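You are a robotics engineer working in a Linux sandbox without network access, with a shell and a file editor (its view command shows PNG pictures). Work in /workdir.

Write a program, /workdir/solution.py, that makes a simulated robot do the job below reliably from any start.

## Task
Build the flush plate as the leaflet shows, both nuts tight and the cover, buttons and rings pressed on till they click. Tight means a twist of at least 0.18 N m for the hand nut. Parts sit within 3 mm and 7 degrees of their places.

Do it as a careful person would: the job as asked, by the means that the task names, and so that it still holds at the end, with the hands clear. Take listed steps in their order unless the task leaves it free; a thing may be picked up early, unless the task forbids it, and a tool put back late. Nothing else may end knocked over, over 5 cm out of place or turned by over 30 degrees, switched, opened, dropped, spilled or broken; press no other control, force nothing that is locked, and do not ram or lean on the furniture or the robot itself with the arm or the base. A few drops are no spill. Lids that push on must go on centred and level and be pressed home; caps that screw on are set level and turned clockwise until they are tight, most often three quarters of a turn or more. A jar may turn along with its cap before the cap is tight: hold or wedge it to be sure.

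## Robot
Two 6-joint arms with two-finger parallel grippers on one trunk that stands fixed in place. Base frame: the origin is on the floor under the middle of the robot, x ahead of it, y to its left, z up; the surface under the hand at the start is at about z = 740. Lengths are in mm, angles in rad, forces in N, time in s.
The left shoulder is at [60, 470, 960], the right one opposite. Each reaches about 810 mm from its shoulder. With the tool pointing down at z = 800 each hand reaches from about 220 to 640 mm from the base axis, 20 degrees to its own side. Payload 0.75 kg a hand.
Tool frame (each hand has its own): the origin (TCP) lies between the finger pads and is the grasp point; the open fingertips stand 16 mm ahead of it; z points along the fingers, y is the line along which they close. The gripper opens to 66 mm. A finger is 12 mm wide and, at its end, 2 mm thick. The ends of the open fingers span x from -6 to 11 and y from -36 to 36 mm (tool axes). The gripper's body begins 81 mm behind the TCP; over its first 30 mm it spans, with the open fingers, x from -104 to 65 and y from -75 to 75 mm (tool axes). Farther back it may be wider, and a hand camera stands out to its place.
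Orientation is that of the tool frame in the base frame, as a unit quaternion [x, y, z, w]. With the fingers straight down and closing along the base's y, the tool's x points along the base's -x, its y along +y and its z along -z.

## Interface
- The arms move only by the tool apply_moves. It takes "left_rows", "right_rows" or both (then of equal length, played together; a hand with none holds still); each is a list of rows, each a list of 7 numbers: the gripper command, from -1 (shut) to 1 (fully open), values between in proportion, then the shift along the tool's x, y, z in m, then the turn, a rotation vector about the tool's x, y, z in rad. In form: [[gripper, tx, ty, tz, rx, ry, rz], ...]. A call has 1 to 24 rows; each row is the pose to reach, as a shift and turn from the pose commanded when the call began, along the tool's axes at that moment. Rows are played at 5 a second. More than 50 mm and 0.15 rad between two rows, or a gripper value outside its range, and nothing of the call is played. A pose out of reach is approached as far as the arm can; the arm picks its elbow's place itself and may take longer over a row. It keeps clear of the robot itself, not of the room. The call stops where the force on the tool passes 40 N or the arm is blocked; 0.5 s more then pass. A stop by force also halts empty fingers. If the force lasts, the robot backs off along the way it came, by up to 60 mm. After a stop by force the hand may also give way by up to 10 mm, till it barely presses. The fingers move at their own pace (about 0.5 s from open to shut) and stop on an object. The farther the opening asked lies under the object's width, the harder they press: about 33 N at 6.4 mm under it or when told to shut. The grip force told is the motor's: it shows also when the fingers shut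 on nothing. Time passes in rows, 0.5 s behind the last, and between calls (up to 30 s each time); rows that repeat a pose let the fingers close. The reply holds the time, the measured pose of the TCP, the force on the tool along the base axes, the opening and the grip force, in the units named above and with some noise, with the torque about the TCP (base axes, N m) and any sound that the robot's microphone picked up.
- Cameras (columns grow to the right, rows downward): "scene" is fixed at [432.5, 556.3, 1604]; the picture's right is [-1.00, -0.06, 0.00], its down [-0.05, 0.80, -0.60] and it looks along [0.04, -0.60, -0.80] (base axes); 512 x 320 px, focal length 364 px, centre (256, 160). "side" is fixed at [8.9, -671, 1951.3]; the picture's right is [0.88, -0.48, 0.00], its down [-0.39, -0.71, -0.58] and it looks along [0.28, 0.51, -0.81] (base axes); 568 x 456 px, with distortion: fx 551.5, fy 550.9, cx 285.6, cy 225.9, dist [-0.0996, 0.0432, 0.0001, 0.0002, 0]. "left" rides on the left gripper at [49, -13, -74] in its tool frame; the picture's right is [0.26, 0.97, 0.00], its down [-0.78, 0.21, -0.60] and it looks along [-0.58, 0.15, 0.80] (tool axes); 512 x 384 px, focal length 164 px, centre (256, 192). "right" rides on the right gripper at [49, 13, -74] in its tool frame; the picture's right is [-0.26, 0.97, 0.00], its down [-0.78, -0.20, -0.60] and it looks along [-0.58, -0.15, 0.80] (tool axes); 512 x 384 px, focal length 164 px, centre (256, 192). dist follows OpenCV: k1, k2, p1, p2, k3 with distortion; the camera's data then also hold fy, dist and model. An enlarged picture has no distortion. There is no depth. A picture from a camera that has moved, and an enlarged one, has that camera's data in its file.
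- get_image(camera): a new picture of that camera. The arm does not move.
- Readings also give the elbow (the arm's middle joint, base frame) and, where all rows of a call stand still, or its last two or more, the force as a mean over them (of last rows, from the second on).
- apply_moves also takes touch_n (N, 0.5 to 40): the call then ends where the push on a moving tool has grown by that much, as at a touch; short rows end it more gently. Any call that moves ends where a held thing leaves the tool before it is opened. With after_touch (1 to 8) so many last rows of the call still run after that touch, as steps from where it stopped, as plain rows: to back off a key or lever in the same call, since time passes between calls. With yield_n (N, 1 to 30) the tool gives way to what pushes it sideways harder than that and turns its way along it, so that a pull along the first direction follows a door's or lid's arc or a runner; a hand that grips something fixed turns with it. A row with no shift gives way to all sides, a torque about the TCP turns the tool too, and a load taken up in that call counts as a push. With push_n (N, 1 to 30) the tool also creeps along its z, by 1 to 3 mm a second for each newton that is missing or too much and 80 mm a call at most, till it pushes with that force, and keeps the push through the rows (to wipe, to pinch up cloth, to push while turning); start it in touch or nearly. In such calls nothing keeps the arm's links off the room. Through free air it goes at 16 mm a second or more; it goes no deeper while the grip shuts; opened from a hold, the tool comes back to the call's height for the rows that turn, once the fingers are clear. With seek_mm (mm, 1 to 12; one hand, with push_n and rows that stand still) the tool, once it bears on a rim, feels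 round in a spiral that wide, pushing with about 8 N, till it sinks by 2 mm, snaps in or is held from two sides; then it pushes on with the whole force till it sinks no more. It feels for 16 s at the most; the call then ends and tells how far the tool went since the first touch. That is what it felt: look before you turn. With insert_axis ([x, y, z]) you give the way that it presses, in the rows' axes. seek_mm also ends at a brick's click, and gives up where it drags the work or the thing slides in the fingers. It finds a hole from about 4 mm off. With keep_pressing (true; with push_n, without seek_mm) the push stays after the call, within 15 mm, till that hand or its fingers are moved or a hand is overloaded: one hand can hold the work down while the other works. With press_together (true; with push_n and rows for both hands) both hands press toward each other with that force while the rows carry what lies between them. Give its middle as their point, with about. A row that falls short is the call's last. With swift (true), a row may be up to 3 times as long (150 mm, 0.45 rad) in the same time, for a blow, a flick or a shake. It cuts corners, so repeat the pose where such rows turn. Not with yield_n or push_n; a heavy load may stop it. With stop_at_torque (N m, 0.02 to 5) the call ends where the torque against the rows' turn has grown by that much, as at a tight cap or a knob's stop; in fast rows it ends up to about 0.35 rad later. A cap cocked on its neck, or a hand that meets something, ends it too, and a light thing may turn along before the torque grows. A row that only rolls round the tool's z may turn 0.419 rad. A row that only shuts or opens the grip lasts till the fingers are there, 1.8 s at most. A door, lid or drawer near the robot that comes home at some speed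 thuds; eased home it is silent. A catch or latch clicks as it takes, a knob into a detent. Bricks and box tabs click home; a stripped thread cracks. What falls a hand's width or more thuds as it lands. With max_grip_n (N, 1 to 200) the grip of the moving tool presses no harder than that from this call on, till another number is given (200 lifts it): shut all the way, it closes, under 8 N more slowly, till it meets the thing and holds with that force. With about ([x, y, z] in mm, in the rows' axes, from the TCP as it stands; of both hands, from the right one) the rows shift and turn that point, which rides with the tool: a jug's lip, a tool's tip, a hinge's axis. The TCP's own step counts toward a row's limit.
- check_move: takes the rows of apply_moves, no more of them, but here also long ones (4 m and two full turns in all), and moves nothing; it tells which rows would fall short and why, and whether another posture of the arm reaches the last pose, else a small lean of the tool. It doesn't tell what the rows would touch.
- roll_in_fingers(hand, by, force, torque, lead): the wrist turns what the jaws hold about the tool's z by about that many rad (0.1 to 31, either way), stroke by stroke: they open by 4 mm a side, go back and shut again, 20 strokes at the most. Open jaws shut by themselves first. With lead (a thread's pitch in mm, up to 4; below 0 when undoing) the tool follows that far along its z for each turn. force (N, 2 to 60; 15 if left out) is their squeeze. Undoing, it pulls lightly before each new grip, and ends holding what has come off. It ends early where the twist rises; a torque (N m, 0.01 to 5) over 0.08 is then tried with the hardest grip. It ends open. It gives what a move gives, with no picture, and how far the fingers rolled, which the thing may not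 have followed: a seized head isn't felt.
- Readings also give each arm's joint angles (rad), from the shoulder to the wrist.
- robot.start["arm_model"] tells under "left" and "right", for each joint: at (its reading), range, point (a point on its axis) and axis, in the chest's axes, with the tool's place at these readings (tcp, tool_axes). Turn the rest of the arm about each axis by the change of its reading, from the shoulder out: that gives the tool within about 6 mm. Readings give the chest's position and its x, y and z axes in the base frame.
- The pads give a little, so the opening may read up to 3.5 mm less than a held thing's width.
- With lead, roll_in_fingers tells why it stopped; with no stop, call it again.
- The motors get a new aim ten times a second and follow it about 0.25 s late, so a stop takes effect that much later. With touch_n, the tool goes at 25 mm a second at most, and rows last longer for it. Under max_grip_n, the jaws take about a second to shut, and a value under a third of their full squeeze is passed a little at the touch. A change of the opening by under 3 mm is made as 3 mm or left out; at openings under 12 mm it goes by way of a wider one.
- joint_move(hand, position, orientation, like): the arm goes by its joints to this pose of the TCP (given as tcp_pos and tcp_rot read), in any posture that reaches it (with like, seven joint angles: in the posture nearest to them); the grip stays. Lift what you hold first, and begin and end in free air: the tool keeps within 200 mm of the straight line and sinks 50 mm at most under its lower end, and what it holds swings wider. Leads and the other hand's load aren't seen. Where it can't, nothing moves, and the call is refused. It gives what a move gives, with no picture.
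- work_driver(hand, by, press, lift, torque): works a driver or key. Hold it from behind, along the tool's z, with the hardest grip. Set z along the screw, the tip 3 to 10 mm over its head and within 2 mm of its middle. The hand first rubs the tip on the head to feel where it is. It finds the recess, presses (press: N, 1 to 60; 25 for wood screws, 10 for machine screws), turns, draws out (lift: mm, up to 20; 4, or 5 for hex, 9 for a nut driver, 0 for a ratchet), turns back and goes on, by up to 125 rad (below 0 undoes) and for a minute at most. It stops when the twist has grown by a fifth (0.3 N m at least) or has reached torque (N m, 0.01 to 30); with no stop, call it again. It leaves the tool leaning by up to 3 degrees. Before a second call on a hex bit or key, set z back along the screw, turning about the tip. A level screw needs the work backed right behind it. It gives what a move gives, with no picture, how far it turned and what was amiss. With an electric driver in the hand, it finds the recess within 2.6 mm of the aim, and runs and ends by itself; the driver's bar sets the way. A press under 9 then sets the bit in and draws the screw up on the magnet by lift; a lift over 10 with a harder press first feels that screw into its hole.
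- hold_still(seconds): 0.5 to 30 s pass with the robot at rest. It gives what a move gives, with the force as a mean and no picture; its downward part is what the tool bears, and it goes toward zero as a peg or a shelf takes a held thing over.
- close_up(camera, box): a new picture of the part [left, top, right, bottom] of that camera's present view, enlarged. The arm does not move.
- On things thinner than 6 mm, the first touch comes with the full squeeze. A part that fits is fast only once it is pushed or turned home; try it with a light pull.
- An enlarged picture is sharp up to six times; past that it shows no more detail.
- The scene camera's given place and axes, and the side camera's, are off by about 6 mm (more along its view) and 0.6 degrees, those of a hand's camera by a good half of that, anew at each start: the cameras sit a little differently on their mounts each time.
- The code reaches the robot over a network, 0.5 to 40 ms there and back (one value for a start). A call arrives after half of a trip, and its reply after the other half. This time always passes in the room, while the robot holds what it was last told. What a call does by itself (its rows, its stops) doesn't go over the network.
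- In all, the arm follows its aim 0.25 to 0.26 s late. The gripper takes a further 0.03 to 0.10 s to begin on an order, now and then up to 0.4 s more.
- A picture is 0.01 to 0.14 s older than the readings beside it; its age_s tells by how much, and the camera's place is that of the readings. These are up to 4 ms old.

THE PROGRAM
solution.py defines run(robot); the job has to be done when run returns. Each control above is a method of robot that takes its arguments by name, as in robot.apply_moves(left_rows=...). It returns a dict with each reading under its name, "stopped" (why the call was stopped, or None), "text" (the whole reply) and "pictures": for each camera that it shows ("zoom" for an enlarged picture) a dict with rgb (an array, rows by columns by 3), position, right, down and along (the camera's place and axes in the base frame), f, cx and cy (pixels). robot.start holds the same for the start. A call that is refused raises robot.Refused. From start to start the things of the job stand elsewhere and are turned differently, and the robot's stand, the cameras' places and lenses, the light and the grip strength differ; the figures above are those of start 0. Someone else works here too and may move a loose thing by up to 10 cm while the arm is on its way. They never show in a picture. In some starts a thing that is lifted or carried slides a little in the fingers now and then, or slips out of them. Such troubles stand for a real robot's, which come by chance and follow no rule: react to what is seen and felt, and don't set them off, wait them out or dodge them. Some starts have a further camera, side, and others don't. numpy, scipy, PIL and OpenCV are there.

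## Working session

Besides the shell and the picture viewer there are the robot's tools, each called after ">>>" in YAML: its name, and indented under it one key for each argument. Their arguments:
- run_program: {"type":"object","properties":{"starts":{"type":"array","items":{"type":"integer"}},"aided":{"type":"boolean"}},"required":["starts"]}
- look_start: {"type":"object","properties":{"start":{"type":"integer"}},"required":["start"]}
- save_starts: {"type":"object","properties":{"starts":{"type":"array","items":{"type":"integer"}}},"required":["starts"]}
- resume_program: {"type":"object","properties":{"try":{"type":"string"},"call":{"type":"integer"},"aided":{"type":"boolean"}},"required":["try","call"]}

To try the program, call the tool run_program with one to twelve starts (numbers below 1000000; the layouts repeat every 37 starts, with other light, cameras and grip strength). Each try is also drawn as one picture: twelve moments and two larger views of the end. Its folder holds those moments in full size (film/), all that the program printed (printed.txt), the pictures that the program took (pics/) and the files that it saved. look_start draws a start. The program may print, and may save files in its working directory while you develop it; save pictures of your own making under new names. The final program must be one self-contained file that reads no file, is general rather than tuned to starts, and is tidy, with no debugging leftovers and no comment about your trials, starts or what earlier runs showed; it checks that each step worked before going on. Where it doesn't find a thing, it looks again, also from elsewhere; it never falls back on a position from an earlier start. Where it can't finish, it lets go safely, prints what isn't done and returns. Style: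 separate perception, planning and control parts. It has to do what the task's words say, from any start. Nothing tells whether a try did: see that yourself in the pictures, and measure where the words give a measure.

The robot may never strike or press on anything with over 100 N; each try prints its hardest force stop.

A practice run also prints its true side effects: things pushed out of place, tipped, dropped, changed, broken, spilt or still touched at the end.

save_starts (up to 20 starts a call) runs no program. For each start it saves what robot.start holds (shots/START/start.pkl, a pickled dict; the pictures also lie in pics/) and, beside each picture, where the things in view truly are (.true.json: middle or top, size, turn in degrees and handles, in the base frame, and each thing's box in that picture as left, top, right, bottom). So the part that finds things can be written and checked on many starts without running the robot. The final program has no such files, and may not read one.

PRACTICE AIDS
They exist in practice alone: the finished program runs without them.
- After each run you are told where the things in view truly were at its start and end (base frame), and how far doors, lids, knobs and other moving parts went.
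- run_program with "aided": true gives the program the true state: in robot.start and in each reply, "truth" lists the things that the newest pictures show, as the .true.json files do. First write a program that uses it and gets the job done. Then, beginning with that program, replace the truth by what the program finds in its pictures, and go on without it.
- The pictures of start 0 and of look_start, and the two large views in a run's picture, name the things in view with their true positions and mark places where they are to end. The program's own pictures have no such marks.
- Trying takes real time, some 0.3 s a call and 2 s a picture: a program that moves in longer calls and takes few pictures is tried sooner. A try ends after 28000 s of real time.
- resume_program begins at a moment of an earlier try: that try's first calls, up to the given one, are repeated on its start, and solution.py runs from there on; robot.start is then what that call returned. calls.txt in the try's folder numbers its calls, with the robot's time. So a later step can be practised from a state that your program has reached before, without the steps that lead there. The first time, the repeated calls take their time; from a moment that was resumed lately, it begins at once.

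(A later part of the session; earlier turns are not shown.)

```bash
cd /workdir && cat src/h_job.py
```

```text
class Trouble(Exception):
    """A step did not work, but may work when it is tried again."""


class Lost(Exception):
    """The job cannot be finished."""


# What each arm's camera looks at to survey the work place: x, y, its distance and the tool's lean.
VIEWS = ([(-100, 70, 300, 0.0), (-60, 20, 230, 0.3), (20, 230, 250, 0.25), (-120, 290, 280, 0.0)],
         [(-100, -70, 300, 0.0), (-60, -20, 230, 0.3), (-20, -220, 250, 0.25), (-120, -340, 280, 0.0)])
TIGHT = 0.3  # N m, the twist at which a nut is left
NUT_SQUEEZE = 26.0  # at which the pads slip round a nut before its thread can suffer


class Builder:
    """The skills that build the flush plate."""

    def __init__(self, robot):
        self.robot, self.scene = robot, Scene()
        self.arms = [Arm(robot, side) for side in ('left', 'right')]

    # ----- Moving about and looking -----

    def travel(self, arm, goal):
        for other in self.arms:
            if other is not arm:
                self.park(other)
        arm.parked = False
        self.move(arm, goal)

    def park(self, arm):
        if not arm.parked:
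            self.move(arm, parking_pose(arm))
            arm.parked = True

    def move(self, arm, goal):
        points = tool_points(max(arm.gap, arm.opening))
        if arm.load:
            points = np.vstack([points, arm.load.corners(arm.hold)])
        if not arm.follow(route(arm.calibration, arm.pose, goal, points, self.scene.obstacles()), rest=1):
            raise Trouble('the %s arm did not get through: %s' % (arm.side, arm.stopped))

    def look(self, arm, *details, close=False):
        """Takes a picture and enlargements round sets of points, and places the camera by them."""
        pictures = [arm.snap()] + [arm.snap(points) for points in details]
        self.scene.locate(arm, pictures, close)
        return [self.scene.prepare(arm, picture) for picture in pictures]

    def see_part(self, arm, part, shift=(3, 3, 0.7), tilt=0.002, close=False):
        """Measures where a part lies, and loses it if it is not about where it was believed to be."""
        pictures = self.look(arm, part.corners(), close=close)
        match = self.scene.match_part(pictures[1:], part, shift, tilt)
        if match.share < 0.35:
            part.lose()
            raise Trouble('the %s is not where it was expected' % part.name)
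        part.pose = match.moved(part.pose)
        return pictures

    def see_load(self, arm, slide, target=None):
        """Measures how the load lies in the fingers, and where the assembly is below it."""
        self.check_load(arm)
        details = [arm.load.corners(arm.pose @ arm.hold)]
        if target is not None:
            details.append(box_points(target[:3, 3] - (60, 60, 0), target[:3, 3] + (60, 60, 5), 200))
        pictures = self.look(arm, *details, close=target is not None and arm.load.kind is not COVER)
        match = self.scene.match_load(arm, pictures[1:2], slide)
        arm.hold = inv(arm.pose) @ match.moved(arm.pose @ arm.hold)

    @staticmethod
    def check_load(arm):
        if arm.gap < 4:
            raise Trouble('the %s slipped out of the fingers' % arm.load.name)

    # ----- Finding the parts -----

    def get_bearings(self):
        """Finds the board roughly in the scene camera, and each hand camera's mount by its fingers."""
        start = self.robot.start['pictures']
        place = board_places([(Picture(start['scene']), 2.0)], self.scene.fixed, 749)[0][0]
        for arm in self.arms:
            picture = Picture(start[arm.side])
            picture.pose = arm.told_mount
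            match = Match([picture], [Body(fingers_shape(arm.gap))], spread(3, 0.007), arm.told_mount[:3, 3])
            arm.calibration = Calibration(arm.link, place, inv(match.moved(np.eye(4))) @ arm.told_mount,
                                          match.cov_after + spread(0.1, 0.001))
        self.arms[1].parked = True

    def survey(self, aside):
        pictures = []
        for arm, views in sorted(zip(self.arms, VIEWS), key=lambda pair: pair[0].parked):
            for x, y, distance, lean in views:
                arm.opening = arm.OPEN
                self.travel(arm, view_pose(arm, (x, y, 0), self.scene.obstacles(), distance, lean, aside))
                picture = arm.mosaic()
                self.scene.locate(arm, [picture])
                pictures += [self.scene.prepare(arm, picture)] if arm.calibration.sights else []
        return pictures

    def look_closer(self, spot, size):
        """Enlarged pictures of a spot from three sides."""
        arm = min(self.arms, key=lambda arm: norm(put(arm.calibration.base, arm.link.shoulder) - spot))
        pictures = []
        for aside, lean in ((-0.7, 0.3), (0, -0.1), (0.7, 0.3)):
            arm.opening = arm.OPEN
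            self.travel(arm, view_pose(arm, spot, self.scene.obstacles(), 130 + size, lean, aside))
            pictures += self.look(arm, box_points(spot - size, spot + size, 999))[1:]
        return pictures

    def seek(self, part, pictures, thorough):
        """Looks for a part in pictures, and more closely where it is in doubt or may have toppled."""
        kind, search = part.kind, self.scene.search
        found = search(pictures, kind)
        if found and found[0][0] > SURE and part.last_seen is None:
            part.pose = found[0][1]
            return
        if not thorough:
            return
        spots = []
        if not found or found[0][0] < SURE:
            found += search(pictures, kind, toppled=True)
        for evidence, pose in sorted(found, key=lambda one: -one[0]):
            if evidence > 0.6 * DOUBTFUL and all(norm(put(pose, kind.middle) - spot) > 25 for spot in spots):
                spots.append(put(pose, kind.middle))
        if part.last_seen is not None:
            spots.insert(min(len(spots), 1), np.r_[part.last_seen[:2], 20])
        for spot in spots[:4]:
            closer, region = self.look_closer(spot, kind.radius + 35), spot[:2] + np.array([[-30], [30]])
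            found = sum((search(closer, kind, toppled, region, heaped=True) for toppled in (False, True)), [])
            evidence, pose = max(found, key=lambda one: one[0], default=(0, None))
            if evidence > SURE:
                part.pose, part.last_seen = pose, None
                return

    def take_stock(self, wanted):
        """Surveys the work place, from other sides again if need be, until a part is found."""
        for aside in (0, 0.5, -0.5):
            pictures = self.survey(aside)
            self.scene.review(pictures)
            for thorough in (False, True):
                for part in sorted(self.scene.parts, key=lambda part: -part.kind.radius):
                    if part.pose is None and pictures:
                        self.seek(part, pictures, thorough)
            if wanted.pose is not None:
                return
        raise Lost('the %s is nowhere to be seen' % wanted.name)

    # ----- Fine moves -----

    def line_up(self, arm, goal, point, hover, tolerance=0.8):
        """Brings a point of the tool over its goal."""
        for k in range(5):
            height, error = arm.miss(goal, point)
            if norm(error[:2]) < tolerance and abs(error[5]) < tolerance * 0.01 and 0 < height < hover + 5:
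                break
            drop = 0 if 2 < height < hover + 3 else height - hover
            arm.trim(goal, point, drop, gain=0.6 if k else 0.9)

    def lower(self, arm, goal, point, straight=0.0, limit=6.0):
        """Goes down to a goal, the last part of the way straight, unless the tool bears on
        something before. Gives the height that is left."""
        aim = min(straight, arm.miss(goal, point)[0])
        for k in range(20):
            height = arm.miss(goal, point)[0]
            if height < 1.3 or (k and arm.force[2] > limit):
                break
            drop = np.clip(0.7 * height, min(height - 0.3, 2), max(5, 0.7 * (height - straight)))
            onward = max(0, aim - height + drop) if height < straight - 0.5 else 0
            arm.trim(raised(goal, aim), point, drop, 0.6, onward)
            aim -= onward
        return arm.miss(goal, point)[0]

    def sink(self, arm, goal, point, depth):
        """Lowers the load by a depth to its goal, and feels round for the way in where it catches."""
        height = self.lower(arm, goal, point, depth, limit=5)
        for width in (1.5, 2.2, 3.0):
            if height < 1.5:
                break
            arm.rub(raised(goal, height), point, width)
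            if arm.miss(goal, point)[0] < height - 1:
                height = self.lower(arm, goal, point, depth)
        return height

    # ----- Taking and setting down -----

    def take(self, part, move):
        arm, grip, kind = move.arm, move.grip, part.kind
        tool_in_part, toppled = inv(part.pose) @ move.take, tilt_of(part.pose) > 0.05
        clear = part.corners()[:, 2].max() - put(move.take, TIP)[2]
        arm.opening = grip.opening
        self.travel(arm, raised(move.take, clear + 22))
        pictures = self.see_part(arm, part, *((2, 0.05) if toppled else ()))
        self.scene.review(pictures[:1], 200)
        tool = part.pose @ tool_in_part
        arm.go(raised(tool, clear + 7), pace=6)
        self.line_up(arm, raised(tool, clear), PINCH, 4, 1.5)
        if self.lower(arm, tool, PINCH, clear) > 4:
            arm.go(raised(arm.pose, 25), pace=8)
            raise Trouble('the fingers do not get round the ' + part.name)
        arm.set_gap(0, max_grip_n=kind.squeeze)
        hold = inv(arm.pose) @ part.pose
        arm.load, arm.hold, part.pose = part, shifted(hold, -Y * put(hold @ tool_in_part, PINCH)[1]), None
        if abs(arm.gap - grip.width + 1) > 4:
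            self.release(arm)
            raise Trouble('the fingers got no proper hold of the ' + part.name)
        arm.go(raised(arm.pose, 25), pace=8)
        self.see_load(arm, 1.5)

    def choose_target(self, arm, place):
        """The place, turned as suits the arm and raised as far as the fingertips need."""
        for height in (0, 1.5, 3, 5, 8):
            tools = spun(arm.load.kind, raised(place, height), inv(arm.hold))
            tool = best_tool(arm.calibration, tools, arm.gap + 8, self.scene.obstacles())[1]
            if tool is not None:
                return tool @ arm.hold
        raise Trouble('the place for the %s is out of reach as it is held' % arm.load.name)

    @staticmethod
    def tool_for(arm, target, height):
        """The tool's pose that has the load at a height over a target."""
        rotation = target[:3, :3]
        if arm.load.kind.round:
            now = arm.pose @ arm.hold
            rotation = turn(turn_between(now[:3, 2], target[:3, 2])) @ now[:3, :3]
        return frame((*target[:2, 3], height), rotation) @ inv(arm.hold)

    def insert(self, arm):
        """Puts the load on what takes it."""
        part = arm.load
        target = self.choose_target(arm, part.at(part.rest))
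        depth = part.entry - target[2, 3]
        over = raised(target, depth) @ inv(arm.hold)
        self.travel(arm, raised(over, 29))
        self.see_load(arm, 0.7)
        arm.go(self.tool_for(arm, target, part.entry + 14), pace=6)
        for attempt in range(4):
            self.line_up(arm, self.tool_for(arm, target, part.entry), arm.hold[:3, 3], 8, 2)
            self.see_load(arm, 0.7, part.at(part.entry))
            goal, point = self.tool_for(arm, target, part.entry), arm.hold[:3, 3]
            self.line_up(arm, goal, point, 5)
            height = self.sink(arm, raised(goal, -depth), point, depth)
            self.check_load(arm)
            if height < depth - 4:
                self.release(arm)
                part.pose = part.at(part.rest) if part.kind.round else part.pose
                self.see_part(arm, part, (2, 2, 3), 0.04)
                return
            arm.go(raised(goal, 6), pace=5)
        raise Trouble('the %s does not go in' % part.name)

    def set_down(self, arm, place):
        """Sets the load on a free place."""
        part, target = arm.load, self.choose_target(arm, place)
        self.travel(arm, raised(target, 45) @ inv(arm.hold))
        self.see_load(arm, 0.7)
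        goal, point = self.tool_for(arm, target, target[2, 3]), arm.hold[:3, 3]
        arm.go(raised(goal, 20), pace=6)
        self.line_up(arm, raised(goal, 12), point, 4, 1.5)
        self.lower(arm, raised(goal, -0.5), point, 12, limit=5)
        self.check_load(arm)
        self.release(arm)
        part.pose = level(*part.pose[:2, 3], place[2, 3], yaw_of(part.pose))
        self.see_part(arm, part)

    def release(self, arm):
        part = arm.load
        arm.bear([arm.q] * 2, 0, PINCH)
        arm.load, part.pose = None, arm.pose @ arm.hold
        arm.set_gap(arm.gap + 10)
        arm.go(raised(arm.pose, 40), pace=8)

    def bring(self, part):
        """Puts a part in its place, or on the way there where no arm can do it in one move."""
        twins = [twin for twin in self.scene.lying if twin.kind is part.kind and not twin.seated]
        target = part.at(part.rest + 2)
        for planner in (plan_move, plan_relay):
            moves = [(planner(self.arms, part.kind, twin.pose, target, self.scene.obstacles(twin)), twin) for twin in twins]
            move, twin = min(moves, key=lambda pair: pair[0].cost if pair[0] else np.inf)
            if move:
                break
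        else:
            part.lose()
            raise Trouble('no hand can take the %s as it seems to lie' % part.name)
        part.pose, twin.pose = twin.pose, part.pose
        self.take(part, move)
        if move.place is target:
            self.insert(move.arm)
        else:
            self.set_down(move.arm, move.place)

    # ----- Fastening -----

    def stroke(self, arm, tools, back):
        """Turns a nut along tool poses, from where the hand stands, and goes back along others."""
        start = tools[0]
        offset = put(arm.pose, PINCH) - put(start, PINCH)
        onto = inv(start) @ shifted(start, offset - start[:3, 1] * (offset @ start[:3, 1]))
        arm.follow([arm.calibration.joints(tool @ onto) for tool in tools[1:]], rest=2, opening=0, push=3,
                   max_grip_n=NUT_SQUEEZE, stop_at_torque=TIGHT)
        held, tight = abs(arm.gap - 2 * NUT.radius) < 2.5, 'torque' in (arm.stopped or '')
        reached = np.argmax([tool[:3, 1] @ arm.pose[:3, 1] for tool in tools])
        arm.follow([arm.calibration.joints(tool) for tool in back[reached::-1]], rest=1, opening=2 * NUT.radius + 15)
        return held * reached * STROKE_STEP, held and tight

    def tighten(self, nut):
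        """Runs a nut down its stud, stroke by stroke, until it twice stands the twist."""
        _, tools, arm = min(((*plan_strokes(arm, nut.seat, self.scene.obstacles(nut)), arm) for arm in self.arms),
                            key=lambda plan: plan[0])
        if tools is None:
            raise Lost('no hand can turn the ' + nut.name)
        height, arm.opening = nut.proud, 2 * NUT.radius + 15
        self.travel(arm, raised(tools[0], height + 34))
        self.look(arm, nut.corners(), close=True)
        arm.go(raised(tools[0], height + 20), pace=6)
        self.line_up(arm, raised(tools[0], height + 12), PINCH, 4, 1.5)
        self.lower(arm, raised(tools[0], height + 1), PINCH, 11)
        turned, looked, lift, stood, first = 0.0, 0.0, 0.0, 0, height
        while stood < 2:
            start = raised(tools[0], height)
            lift -= 0.4 * arm.miss(start, PINCH)[0]
            angle, tight = self.stroke(arm, [raised(tool, height) for tool in tools],
                                       [raised(tool, height + lift) for tool in tools])
            turned, height = turned + max(angle, 0.3), max(0, height - angle / (2 * np.pi))
            if tight or not angle or turned > looked + 2.8:
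                self.see_part(arm, nut, (0.5, 0.5, 1), close=True)
                looked, height = turned, max(0, nut.proud)
            stood = (stood * (angle < 0.6) + 1) * (tight and height < 0.6)
            if turned > 2 * np.pi * (first - height + 2.5):
                raise Trouble('the %s does not get tight' % nut.name)
        arm.go(raised(arm.pose, 30), pace=6)

    @property
    def clicked(self):
        return any(arm.clicked for arm in self.arms)

    def press(self, part):
        """Presses a part with the fingertips, harder and harder, until it clicks.

        A part that stands several such presses without a sound counts as home if it looks so."""
        kind = part.kind
        gap = 2 * kind.radius - 8 if kind in (LARGE_RING, SMALL_RING) else 0
        arm, tool = plan_press(self.arms, np.r_[part.pose[:2, 3], part.pose[2, 3] + kind.height], gap,
                               self.scene.obstacles())
        if arm is None:
            raise Lost('no hand can press the ' + part.name)
        arm.opening = gap
        self.travel(arm, raised(tool, 28))
        self.look(arm, part.corners(), close=True)
        arm.go(raised(tool, 12), pace=6)
        self.line_up(arm, raised(tool, 2), TIP, 4, 1.2)
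        posture, part.presses = arm.calibration.joints(tool), part.presses + 1
        for force in range(4, 36, 4):
            if not arm.bear([posture] * 3, [force - 2, force, force], TIP) or self.clicked:
                break
        arm.bear([posture] * 3, [force / 2, 0, 0], TIP)
        arm.opening = max(gap, 44)
        arm.go(raised(arm.pose, 35), pace=8)
        self.see_part(arm, part, (1, 1, 1.5), 0.02)
        if not (part.in_place and (self.clicked or part.presses >= 3 and part.proud < 0.5)):
            raise Trouble('the %s did not click home' % part.name)

    # ----- The job -----

    def fit(self, part):
        """Brings a part to its place and fastens it, and starts over from how things lie after a trouble."""
        for arm in self.arms:
            arm.clicked = False
        for attempt in range(10):
            try:
                self.empty_hands()
                if part.pose is None:
                    self.take_stock(part)
                if not part.in_place:
                    self.bring(part)
                if part.in_place:
                    if part.kind is NUT:
                        self.tighten(part)
                    elif part.rest > part.seat[2, 3]:
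                        self.press(part)
                    part.pose, part.seated = part.seat, True
                    return
            except Trouble as trouble:
                print('Trying again: %s.' % trouble)
        raise Lost('the %s could not be fitted' % part.name)

    def empty_hands(self):
        """Sets down what a hand still holds, and notes what it has dropped."""
        for arm in self.arms:
            if arm.load and arm.gap < 4:
                arm.load.lose(put(arm.pose, PINCH))
                arm.load = None
            elif arm.load:
                self.set_down(arm, plan_rest(arm, self.scene.obstacles()))

    def build(self):
        self.get_bearings()
        try:
            for part in self.scene.parts:
                self.fit(part)
            print('The flush plate is built.')
        except Lost as reason:
            print('Not done: %s. Still to fit: %s.'
                  % (reason, ', '.join(part.name for part in self.scene.parts if not part.seated)))
        for step in [self.empty_hands] * 2 + [partial(self.park, arm) for arm in self.arms] * 2:
            try:
                step()
            except Trouble as trouble:
                print('While clearing up: %s.' % trouble)


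def run(robot):
    Builder(robot).build()
```

```bash
cd /workdir && cat src/a_math.py src/b_model.py
```

```text
"""Builds the flush plate with two arms, guided by the hand cameras.

The file has five parts: geometry, models of the things and of the robot, perception, planning
and control. Lengths are in mm, angles in rad. Poses are 4 x 4 matrices. The "work frame" has its
origin under the middle of the back plate, on top of the board, with x toward the wall and z up.
"""
from functools import partial

import cv2
import numpy as np
from scipy.ndimage import distance_transform_edt, gaussian_filter1d, maximum_filter
from scipy.spatial import ConvexHull, cKDTree
from scipy.spatial.transform import Rotation

# ======================================================================================
# Geometry
# ======================================================================================

X, Y, Z = np.eye(3)
norm = np.linalg.norm


def unit(v):
    v = np.asarray(v, float)
    return v / np.maximum(norm(v, axis=-1, keepdims=True), 1e-12)


def wrap(angle):
    return (angle + np.pi) % (2 * np.pi) - np.pi


def turn(vector):
    """Rotation matrix of a rotation vector."""
    return cv2.Rodrigues(np.asarray(vector, float))[0]


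def turn_of(rotation):
    return Rotation.from_matrix(rotation).as_rotvec()


def turn_between(a, b):
    """The shortest rotation vector that takes direction a to direction b."""
    axis = np.cross(a, b)
    if norm(axis) < 1e-9:
        axis = np.cross(a, X if abs(a[0]) < 0.9 else Y) * 1e-9
    return unit(axis) * np.arctan2(norm(axis), np.dot(a, b))


def frame(position=(0, 0, 0), rotation=np.eye(3)):
    pose = np.eye(4)
    pose[:3, :3], pose[:3, 3] = rotation, position
    return pose


def level(x, y, z=0.0, yaw=0.0):
    return frame((x, y, z), turn(Z * yaw))


def yaw_of(pose):
    return np.arctan2(pose[1, 0] - pose[0, 1], pose[0, 0] + pose[1, 1])


def tilt_of(pose):
    return np.arccos(np.clip(pose[2, 2], -1, 1))


def inv(pose):
    return frame(-pose[:3, :3].T @ pose[:3, 3], pose[:3, :3].T)


def put(pose, points):
    return np.asarray(points, float) @ pose[:3, :3].T + pose[:3, 3]


def shifted(pose, shift):
    return frame(pose[:3, 3] + shift, pose[:3, :3])


def raised(pose, height):
    return shifted(pose, Z * height)


def nudged(pose, step, centre=None):
    """The pose shifted by step[:3] and turned by step[3:] about a centre (else its origin)."""
    centre = pose[:3, 3] if centre is None else centre
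    rotation = turn(step[3:])
    return frame(rotation @ (pose[:3, 3] - centre) + centre + step[:3], rotation @ pose[:3, :3])


def step_between(a, b):
    """The step for which nudged(a, step) is b."""
    return np.r_[b[:3, 3] - a[:3, 3], turn_of(b[:3, :3] @ a[:3, :3].T)]


def skew(v):
    return np.array([[0, -v[2], v[1]], [v[2], 0, -v[0]], [-v[1], v[0], 0]])


def spread(shift, angle):
    """Covariance of a step with these standard deviations."""
    return np.diag(np.r_[np.ones(3) * shift, np.ones(3) * angle] ** 2)


def grid(low, high, spacing):
    """The multiples of a spacing between two corners, as rows by columns by 2."""
    return np.stack(np.meshgrid(*[np.arange(np.ceil(a / spacing), b / spacing) * spacing for a, b in zip(low, high)],
                                indexing='ij'), -1)


# ======================================================================================
# Models of the things and of the robot
# ======================================================================================

class Shape:
    """A rigid shape: samples along its edges, for matching pictures, and the solids it fills.

    A sample holds its place, its tangent, the normals of the two faces that meet there, its
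    spacing, how well it shows when both faces are seen, and its number along the edge."""

    def __init__(self):
        self.edges, self.walls, self.solids = np.zeros((0, 15)), [], []

    @staticmethod
    def _samples(points, tangent, face_a, face_b, spacing, crease):
        one = np.ones((len(points), 1))
        return np.hstack([points, tangent * one, face_a * one, face_b * one, spacing * one, crease * one,
                          np.arange(len(points))[:, None]])

    def line(self, p, q, face_a, face_b, crease=1.0):
        p, q = np.array(p, float), np.array(q, float)
        count = 8 * int(np.ceil(norm(q - p) / 12))
        points = p + (q - p) * ((np.arange(count) + 0.5) / count)[:, None]
        self.edges = np.vstack([self.edges, self._samples(points, unit(q - p), unit(face_a), unit(face_b),
                                                          norm(q - p) / count, crease)])
        return self

    def prism(self, corners, bottom, top, which='tsb', crease=1.0):
        """Top, side and bottom edges of an upright prism whose corners run anticlockwise."""
        corners = np.c_[corners, np.zeros(len(corners))]
        for p, q, r in zip(corners, np.roll(corners, -1, 0), np.roll(corners, -2, 0)):
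            face = np.cross(q - p, Z)
            if 't' in which:
                self.line(p + Z * top, q + Z * top, face, Z, crease)
            if 'b' in which:
                self.line(p + Z * bottom, q + Z * bottom, face, -Z, crease)
            if 's' in which:
                self.line(q + Z * bottom, q + Z * top, face, np.cross(r - q, Z), crease)
        return self

    def box(self, low, high, which='', holes=()):
        """A solid box with upright holes (x, y, radius), and those of its edges that are named."""
        (x0, y0, z0), (x1, y1, z1) = low, high = np.sort([low, high], axis=0)
        self.solids.append((np.vstack([np.eye(3), -np.eye(3)]), np.r_[high, -low], None, holes))
        return self.prism([(x0, y0), (x1, y0), (x1, y1), (x0, y1)], z0, z1, which)

    def hull(self, points):
        planes = np.unique(np.round(ConvexHull(points).equations, 6), axis=0)
        self.solids.append((planes[:, :3], -planes[:, 3], None, ()))
        return self

    def tube(self, bore, radius, bottom, top, at=(0, 0)):
        self.solids.append((np.array([Z, -Z]), np.array([top, -bottom]), (*at, radius), [(*at, bore)] * bool(bore)))
        return self

    def lathe(self, profile, at=(0, 0), crease=0.5):
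        """Edges of a turned profile of (radius, z) points that has the material on its left."""
        profile = np.array(profile, float)
        way = unit(np.diff(profile, axis=0))
        for (radius, z), before, after in zip(profile[1:], way, way[1:]):
            count = int(max(32, 2 ** np.ceil(np.log2(8 * radius))))
            angle = np.arange(count) * 2 * np.pi / count
            out = np.c_[np.cos(angle), np.sin(angle), 0 * angle]
            faces = [out * w[1] - Z * w[0] for w in (before, after)]
            self.edges = np.vstack([self.edges, self._samples(out * radius + (*at, z), np.cross(Z, out), *faces,
                                                              2 * np.pi * radius / count, crease)])
        self.walls += [(np.array([*at, 0.0]), p[0], p[1], q[1]) for p, q, w in zip(profile, profile[1:], way)
                       if w[1] > 0.98 and q[1] - p[1] > 2]
        return self

    def samples(self, eye):
        """The edge samples, with the outlines that round walls have as seen from a point."""
        rows = [self.edges]
        for axis, radius, bottom, top in self.walls:
            toward = (eye - axis) * (1, 1, 0)
            if norm(toward) < 1.2 * radius:
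                continue
            cosine, toward = radius / norm(toward), unit(toward)
            for side in (-1, 1):
                out = toward * cosine + np.cross(Z, toward) * side * np.sqrt(1 - cosine ** 2)
                heights = bottom + (top - bottom) * (np.arange(16)[:, None] + 0.5) / 16
                rows.append(self._samples(axis + out * radius + Z * heights, Z, out + 0.2 * toward,
                                          out - 0.2 * toward, (top - bottom) / 16, 1))
        return np.vstack(rows)

    def first_hit(self, origin, rays, graze=0.0):
        """How far unit rays run till they enter a solid and stay in it for more than a graze."""
        def through_circle(x, y, radius):
            offset, flat = origin[:2] - (x, y), rays[:, :2]
            a, b = (flat ** 2).sum(1) + 1e-12, flat @ offset
            square = b * b - a * (offset @ offset - radius ** 2)
            half = np.sqrt(np.maximum(square, 0))
            return np.where(square > 0, (-b - half) / a, np.inf), np.where(square > 0, (half - b) / a, -np.inf)

        nearest = np.full(len(rays), np.inf)
        for normals, levels, circle, holes in self.solids:
            slope = normals @ rays.T
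            slope[np.abs(slope) < 1e-9] = 1e-9
            cross = (levels - normals @ origin)[:, None] / slope
            enter, leave = np.where(slope < 0, cross, -np.inf).max(0), np.where(slope > 0, cross, np.inf).min(0)
            if circle:
                a, b = through_circle(*circle)
                enter, leave = np.maximum(enter, a), np.minimum(leave, b)
            for hole in holes:
                a, b = through_circle(*hole)
                enter = np.where((a <= enter + graze) & (b > enter), b, enter)
            nearest = np.where((leave > enter + graze) & (enter > 0), np.minimum(nearest, enter), nearest)
        return nearest

    def distance(self, points):
        """A lower bound on the distance of points from the solids; negative inside."""
        nearest = np.full(len(points), np.inf)
        for normals, levels, circle, holes in self.solids:
            away = (normals @ points.T - levels[:, None]).max(0)
            if circle:
                away = np.maximum(away, np.hypot(*(points[:, :2] - circle[:2]).T) - circle[2])
            for x, y, radius in holes:
                away = np.maximum(away, radius - np.hypot(*(points[:, :2] - (x, y)).T))
            nearest = np.minimum(nearest, away)
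        return nearest


class Body:
    def __init__(self, shape, pose=None):
        self.shape, self.pose = shape, np.eye(4) if pose is None else pose


def clearance(points, bodies):
    """For each point, its least distance from the bodies."""
    return np.min([body.shape.distance(put(inv(body.pose), points)) for body in bodies], axis=0)


def relief(cells, bodies):
    """The height of the bodies' tops over points."""
    eye = Z * 1e5
    rays = unit(cells.reshape(-1, 2) @ np.eye(2, 3) - eye)
    hits = [body.shape.first_hit(put(inv(body.pose), eye), rays @ body.pose[:3, :3]) for body in bodies]
    return (eye[2] + np.min(hits, axis=0) * rays[:, 2]).reshape(cells.shape[:-1])


# The back plate and what goes on it. Heights count from the board.
PLATE_TOP, POST_TOP, SOCKET_TOP, STUD_TOP = 8.0, 40.9, 18.1, 34.1
PITCH = 42.0  # studs (along x), sockets and cover holes (along y) lie this far from the middle
PLATE_HALF, COVER_HALF = np.array([60.8, 93.8]), np.array([65, 98])
COUNTER, COVER_TOP = -9.0, 46.0
BOARD = np.array([[-160.0, -340.0], [220.0, 320.0]])


def plate_shape():
    shape = Shape().box((*-PLATE_HALF, 0), (*PLATE_HALF, PLATE_TOP - 0.45), 't')
    for a in (-1, 1):
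        for b in (-1, 1):
            shape.box((a * 51.05, b * 84.2, PLATE_TOP), (a * 60.95, b * 93.8, POST_TOP), 'ts')
        shape.lathe([(15, PLATE_TOP), (10, PLATE_TOP), (10, SOCKET_TOP - 0.9), (9.1, SOCKET_TOP), (7.2, SOCKET_TOP),
                     (6.3, SOCKET_TOP - 0.9), (6.3, PLATE_TOP)], (0, a * PITCH))
        shape.tube(6.3, 10, PLATE_TOP, SOCKET_TOP, (0, a * PITCH))
        shape.lathe([(2.93, PLATE_TOP), (2.93, STUD_TOP - 1), (1.95, STUD_TOP), (0, STUD_TOP)], (a * PITCH, 0))
        shape.tube(0, 3, PLATE_TOP, STUD_TOP, (a * PITCH, 0))
    return shape


def board_shape():
    """The board with the wooden blocks that hold the back plate."""
    shape = Shape().box((*BOARD[0], COUNTER), (*BOARD[1], -0.6))
    (x0, y0), (x1, y1) = BOARD
    shape.line((x0, y0, -0.6), (x0, y1, -0.6), -X, Z)
    for b, y in ((-1, y0), (1, y1)):
        shape.line((x0, y, -0.6), (x1, y, -0.6), b * Y, Z)
        for a in (-1, 1):
            shape.box((a * 39.55, b * 94.7, 0), (a * 69.4, b * 102.35, 7), 'ts')
            shape.box((a * 61.7, b * 72.6, 0), (a * 69.4, b * 102.35, 7), 'ts')
    return shape


def leaflet_shape():
    low, high = [[np.array([104.6 + 0.24 * z, y, z]) for y in (-280.5, 140.5)] for z in (0.5, 296)]
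    face = (-1, 0, 0.24)
    shape = Shape().line(*low, face, -Z).line(low[0], high[0], face, -Y).line(low[1], high[1], face, Y)
    return shape.hull(low + high + [(219, y, 0) for y in (-280, 140)])


def fixtures_shape():
    """The other wooden rails, rings and pegs on the board."""
    shape = Shape()
    for a in (-1, 1):
        shape.box((117, 240 + a * 17, 0), (153, 240 + a * 27, 10))
    for x, y, radius in ((-35, 155, 12), (-35, 217, 12), (-35, 277, 6), (-97, 277, 6), (-97, 217, 3), (-97, 155, 3),
                         (-100, -151, 5.5), (-100, -224, 5.5)):
        shape.tube(0, radius, 0, 10, (x, y))
    return shape


def room_shape():
    """The counter, the wall and the row of toiletries beside the board."""
    shape = Shape().box((-175, -1200, -100), (230, 1200, COUNTER)).box((220, -1200, -100), (400, 1200, 900))
    return shape.box((-116, -420, COUNTER), (30, -372, 14)).box((55, -420, COUNTER), (112, -372, 65))


def brace_shape():
    half = [(54, -13), (54, 13), (16, 13), (16, 64), (-16, 64), (-16, 13)]
    shape = Shape().prism(half + [(-x, -y) for x, y in half], 0, 10, crease=0.5)
    wide, narrow = [(0, a * PITCH, 10.5) for a in (-1, 1)], [(a * PITCH, 0, 3.5) for a in (-1, 1)]
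    for x, y, radius in wide + narrow:
        shape.lathe([(radius + 2, 10), (radius, 10), (radius, 0), (radius + 2, 0)], (x, y), 0.7)
    return shape.box((-16, -64, 0), (16, 64, 10), holes=wide).box((-54, -13, 0), (54, 13, 10), holes=narrow)


COVER_HOLES = [(0, PITCH, 26.8), (0, -PITCH, 20.9)]


def cover_shape():
    shape = Shape().prism([(-65, -98), (65, -98), (65, 98), (-65, 98)], 0, 37)
    for x, y, radius in COVER_HOLES:
        shape.lathe([(radius + 5, 37), (radius, 37), (radius, 33), (radius + 5, 33)], (x, y), 1)
    for a in (-1, 1):
        shape.box((a * 62, -98, 0), (a * 65, 98, 37)).box((-65, a * 95, 0), (65, a * 98, 37))
    return shape.box((-65, -98, 33), (65, 98, 37), holes=COVER_HOLES)


def rod_shape():
    return Shape().lathe([(0, 0), (5, 0), (6, 1), (6, 33), (5, 34), (0, 34)]).tube(0, 6, 0, 34)


def spring_shape():
    shape = Shape().lathe([(7.6, 7), (7.6, 0.6), (8.8, 0.6), (8.8, 13.4), (7.6, 13.4), (7.6, 7)], crease=0)
    return shape.tube(7.6, 8.8, 0.6, 13.4)


def nut_shape():
    shape = Shape().lathe([(0, 0), (8, 0), (8, 6), (13.3, 6), (14.05, 6.8), (14.05, 16), (13.1, 17), (4.4, 17),
                           (3.4, 16), (3.4, 0)])
    return shape.tube(3.4, 14, 6, 17).tube(3.4, 8, 0, 6)


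def button_shape(radius):
    edge = radius + 0.15
    shape = Shape().lathe([(0, 0), (10, 0), (10, 10), (edge - 1.3, 10), (edge, 11.3), (edge, 22.5),
                           (edge - 1.55, 24), (0, 24)])
    return shape.tube(0, radius, 10, 24).tube(0, 10, 0, 10)


def ring_shape(radius):
    bore, spigot = radius - 5.8, radius - 3
    shape = Shape().lathe([(bore, 5), (bore, 0.7), (bore + 0.7, 0), (spigot, 0), (spigot, 5), (radius - 0.7, 5),
                           (radius, 5.6), (radius, 10.15), (radius - 0.8, 11), (bore + 0.8, 11), (bore, 10.15), (bore, 5)])
    return shape.tube(bore, radius, 5, 11).tube(bore, spigot, 0, 5)


PINCH = np.array([2.6, 0, 10])  # the middle of the pads' ends, in the tool frame
TIP = np.array([7.6, 0, 16])  # the edge of the fingertips that is lowest when the tool leans


def finger_corners(gap, side):
    """Corners of a finger's cross-sections, from its tip to its root, in the tool frame."""
    sections = [(16, -2.4, 7.6, -0.1, 1.7), (-24, -16.6, 15.5, 3.95, 20), (-48, -25, 27, 5, 36), (-85, -30, 27, 5, 36)]
    return np.array([[(x, side * (gap / 2 + y), z) for x, y in ((x1, y0), (x1, y1), (x0, y1), (x0, y0))]
                     for z, x0, x1, y0, y1 in sections])


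def fingers_shape(gap):
    shape = Shape()
    for side in (-1, 1):
        corners = finger_corners(gap, side)
        tip, base = corners[:2]
        faces = np.cross(np.roll(tip, -1, 0) - tip, base - tip)
        faces *= np.sign(((tip - corners[:2].mean((0, 1))) * faces).sum(1))[:, None]
        for k in range(4):
            shape.line(tip[k], tip[(k + 1) % 4], faces[k], Z, 0.5).line(tip[k], base[k], faces[k - 1], faces[k], 0.5)
        shape.hull(corners[:2].reshape(-1, 3)).hull(corners[1:].reshape(-1, 3))
    return shape


def box_points(low, high, spacing):
    grid = np.meshgrid(*[np.linspace(a, b, int((b - a) / spacing) + 2) for a, b in zip(low, high)])
    points = np.stack(grid, -1).reshape(-1, 3)
    return points[(np.isclose(points, low) | np.isclose(points, high)).any(1)]


HAND_POINTS = np.vstack([box_points((-32, -77, -100), (32, 77, -66), 12), box_points((30, -30, -105), (66, 30, -70), 12),
                         box_points((-116, -24, -140), (-40, 24, -92), 16), box_points((-40, -36, -235), (36, 36, -100), 24)])


def tool_points(gap):
    """Points on the hand and on its fingers, in the tool frame."""
    points = [HAND_POINTS]
    for side in (-1, 1):
        corners = finger_corners(gap, side)
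        for lower, upper, rings in zip(corners, corners[1:3], (10, 4)):
            for along in np.arange(rings) / rings:
                ring = lower + (upper - lower) * along
                points += [ring + (np.roll(ring, 1, 0) - ring) * k / 3 for k in range(3)]
    return np.vstack(points)


# Colours as logarithms relative to the board's wood: brightness, red over green and blue over green,
# and how far each may stray.
WHITE, BLACK = ((0.4, -0.17, 0.3), (0.35, 0.1, 0.13)), ((-0.95, -0.2, 0.32), (0.4, 0.13, 0.16))
RED, BLUE = ((-0.6, 0.8, 0.12), (0.7, 0.35, 0.25)), ((-0.45, -0.45, 0.8), (0.7, 0.22, 0.24))
STEEL, GOLD = ((-0.1, -0.13, 0.26), (0.55, 0.1, 0.13)), ((-0.1, 0, -0.2), (0.6, 0.15, 0.35))


class Kind:
    """What is known of a kind of part.

    `pinches` are the places where it can be taken: x, y, the heading along the pads, the width
    between them and a cost. The fingertips reach down to the height `tips` on it, and press with
    `squeeze`. `spins` are the turns about its axis that leave it alike. `topples` are the tilts,
    in degrees, at which it can lie when it does not stand."""

    def __init__(self, shape, colour, radius, height, tips, topples=(), pinches=None, spins=None, squeeze=200):
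        self.shape, self.radius, self.height, self.tips, self.squeeze = shape, radius, height, tips, squeeze
        self.colour, self.topples, self.round = np.array(colour), np.radians(topples), pinches is None
        self.pinches = pinches or [(0, 0, 0, 2 * radius, 0)]
        self.spins = spins or np.arange(24) * np.pi / 12
        self.middle = Z * height / 2
        points = np.random.default_rng(0).uniform(-1, 1, (8000, 3)) * (radius, radius, height / 2) + self.middle
        depths = shape.distance(points)
        self.core = points[depths < depths.min() / 3][:32]

    def attitudes(self, toppled):
        """Poses in which it rests on level ground with its middle over the origin."""
        if toppled:
            turns = [turn(Z * yaw) @ turn(Y * tilt) for tilt in self.topples
                     for yaw in np.arange(12 if tilt < 3 else 1) * np.pi / 6]
        else:
            turns = [turn(Z * yaw) for yaw in np.arange(0, 2 * np.pi / len(self.spins) - 0.01, np.pi / 12)]
        return [frame((*-(r @ self.middle)[:2], -(self.shape.edges[:, :3] @ r[2]).min()), r) for r in turns]


def both_ways(pinches):
    return [(x, y, heading + back, width, cost) for x, y, heading, width, cost in pinches for back in (0, np.pi)]


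BRACE = Kind(brace_shape(), BLACK, 66, 10, 1.5, spins=[0, np.pi], pinches=both_ways(
    [(-x, 0, 0, 26, x / 60) for x in (32, 44)] + [(0, y, np.pi / 2, 32, y / 60) for y in (29, 42, 55)]))
COVER = Kind(cover_shape(), WHITE, 118, 37, 25, spins=[0], pinches=both_ways(
    [(0, -3, 0, 37, 0), (0, -80.5, 0, 36, 1.5), (0, 83.5, 0, 30, 1.5),
     (-43, -PITCH, np.pi / 2, 45, 2), (-46, PITCH, np.pi / 2, 39, 2)]))
NUT = Kind(nut_shape(), WHITE, 13.6, 17, 5, (45, 65, 90, 180))
RED_ROD, BLUE_ROD = [Kind(rod_shape(), colour, 6, 34, 17, (90,)) for colour in (RED, BLUE)]
SPRING = Kind(spring_shape(), STEEL, 9, 14, 2.5, (90,), squeeze=12)
LARGE_BUTTON, SMALL_BUTTON = [Kind(button_shape(radius), WHITE, radius, 24, 16, (45, 90, 180)) for radius in (23, 17)]
LARGE_RING, SMALL_RING = [Kind(ring_shape(radius), GOLD, radius, 11, 4.5, (18, 180)) for radius in (29.6, 23.65)]


class Part(Body):
    """A part: where it is believed to be, and where it belongs.

    On its way down it first meets what takes it at the height `entry`, and comes to rest at the
    height `rest` until it is screwed or pressed home."""

    def __init__(self, name, kind, place, entry, rest, home):
        super().__init__(kind.shape)
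        self.name, self.kind, self.seat, self.entry, self.rest = name, kind, level(*place, home), entry, rest
        self.pose, self.seated, self.last_seen, self.presses = None, False, None, 0

    def lose(self, at=None):
        self.pose, self.last_seen = None, self.pose[:3, 3] if at is None else at

    @property
    def in_place(self):
        """Whether it lies on what takes it, about as far down as it goes by itself."""
        if self.pose is None or norm(self.pose[:2, 3] - self.seat[:2, 3]) > 3.5 or self.pose[2, 3] > self.rest + 3:
            return False
        turned = 0 if self.kind.round else np.abs(wrap(yaw_of(self.pose) - np.array(self.kind.spins))).min()
        return tilt_of(self.pose) < 0.15 and turned < 0.06

    @property
    def proud(self):
        """How far it stands above its home."""
        return self.pose[2, 3] - self.seat[2, 3]

    def at(self, height):
        return raised(self.seat, height - self.seat[2, 3])

    def corners(self, pose=None):
        reach = self.kind.radius * (1 if self.kind.round else 0.8)
        return put(self.pose if pose is None else pose,
                   [(x, y, z) for x in (-reach, reach) for y in (-reach, reach) for z in (0, self.kind.height)])


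def parts_list():
    """The parts in the leaflet's order."""
    middle, red, blue = (0, 0), (0, PITCH), (0, -PITCH)
    return [Part('cross brace', BRACE, middle, STUD_TOP, 8, 8),
            Part('far hand nut', NUT, (PITCH, 0), STUD_TOP, 24, 18),
            Part('near hand nut', NUT, (-PITCH, 0), STUD_TOP, 24, 18),
            Part('red push rod', RED_ROD, red, SOCKET_TOP, 8, 8),
            Part('blue push rod', BLUE_ROD, blue, SOCKET_TOP, 8, 8),
            Part('spring on the red rod', SPRING, red, 42, 18, 18),
            Part('spring on the blue rod', SPRING, blue, 42, 18, 18),
            Part('cover plate', COVER, middle, POST_TOP, 10, 9),
            Part('large flush button', LARGE_BUTTON, red, 42, 33, 32),
            Part('small flush button', SMALL_BUTTON, blue, 42, 33, 32),
            Part('large trim ring', LARGE_RING, red, 56, 42, 41),
            Part('small trim ring', SMALL_RING, blue, 56, 42, 41)]
```

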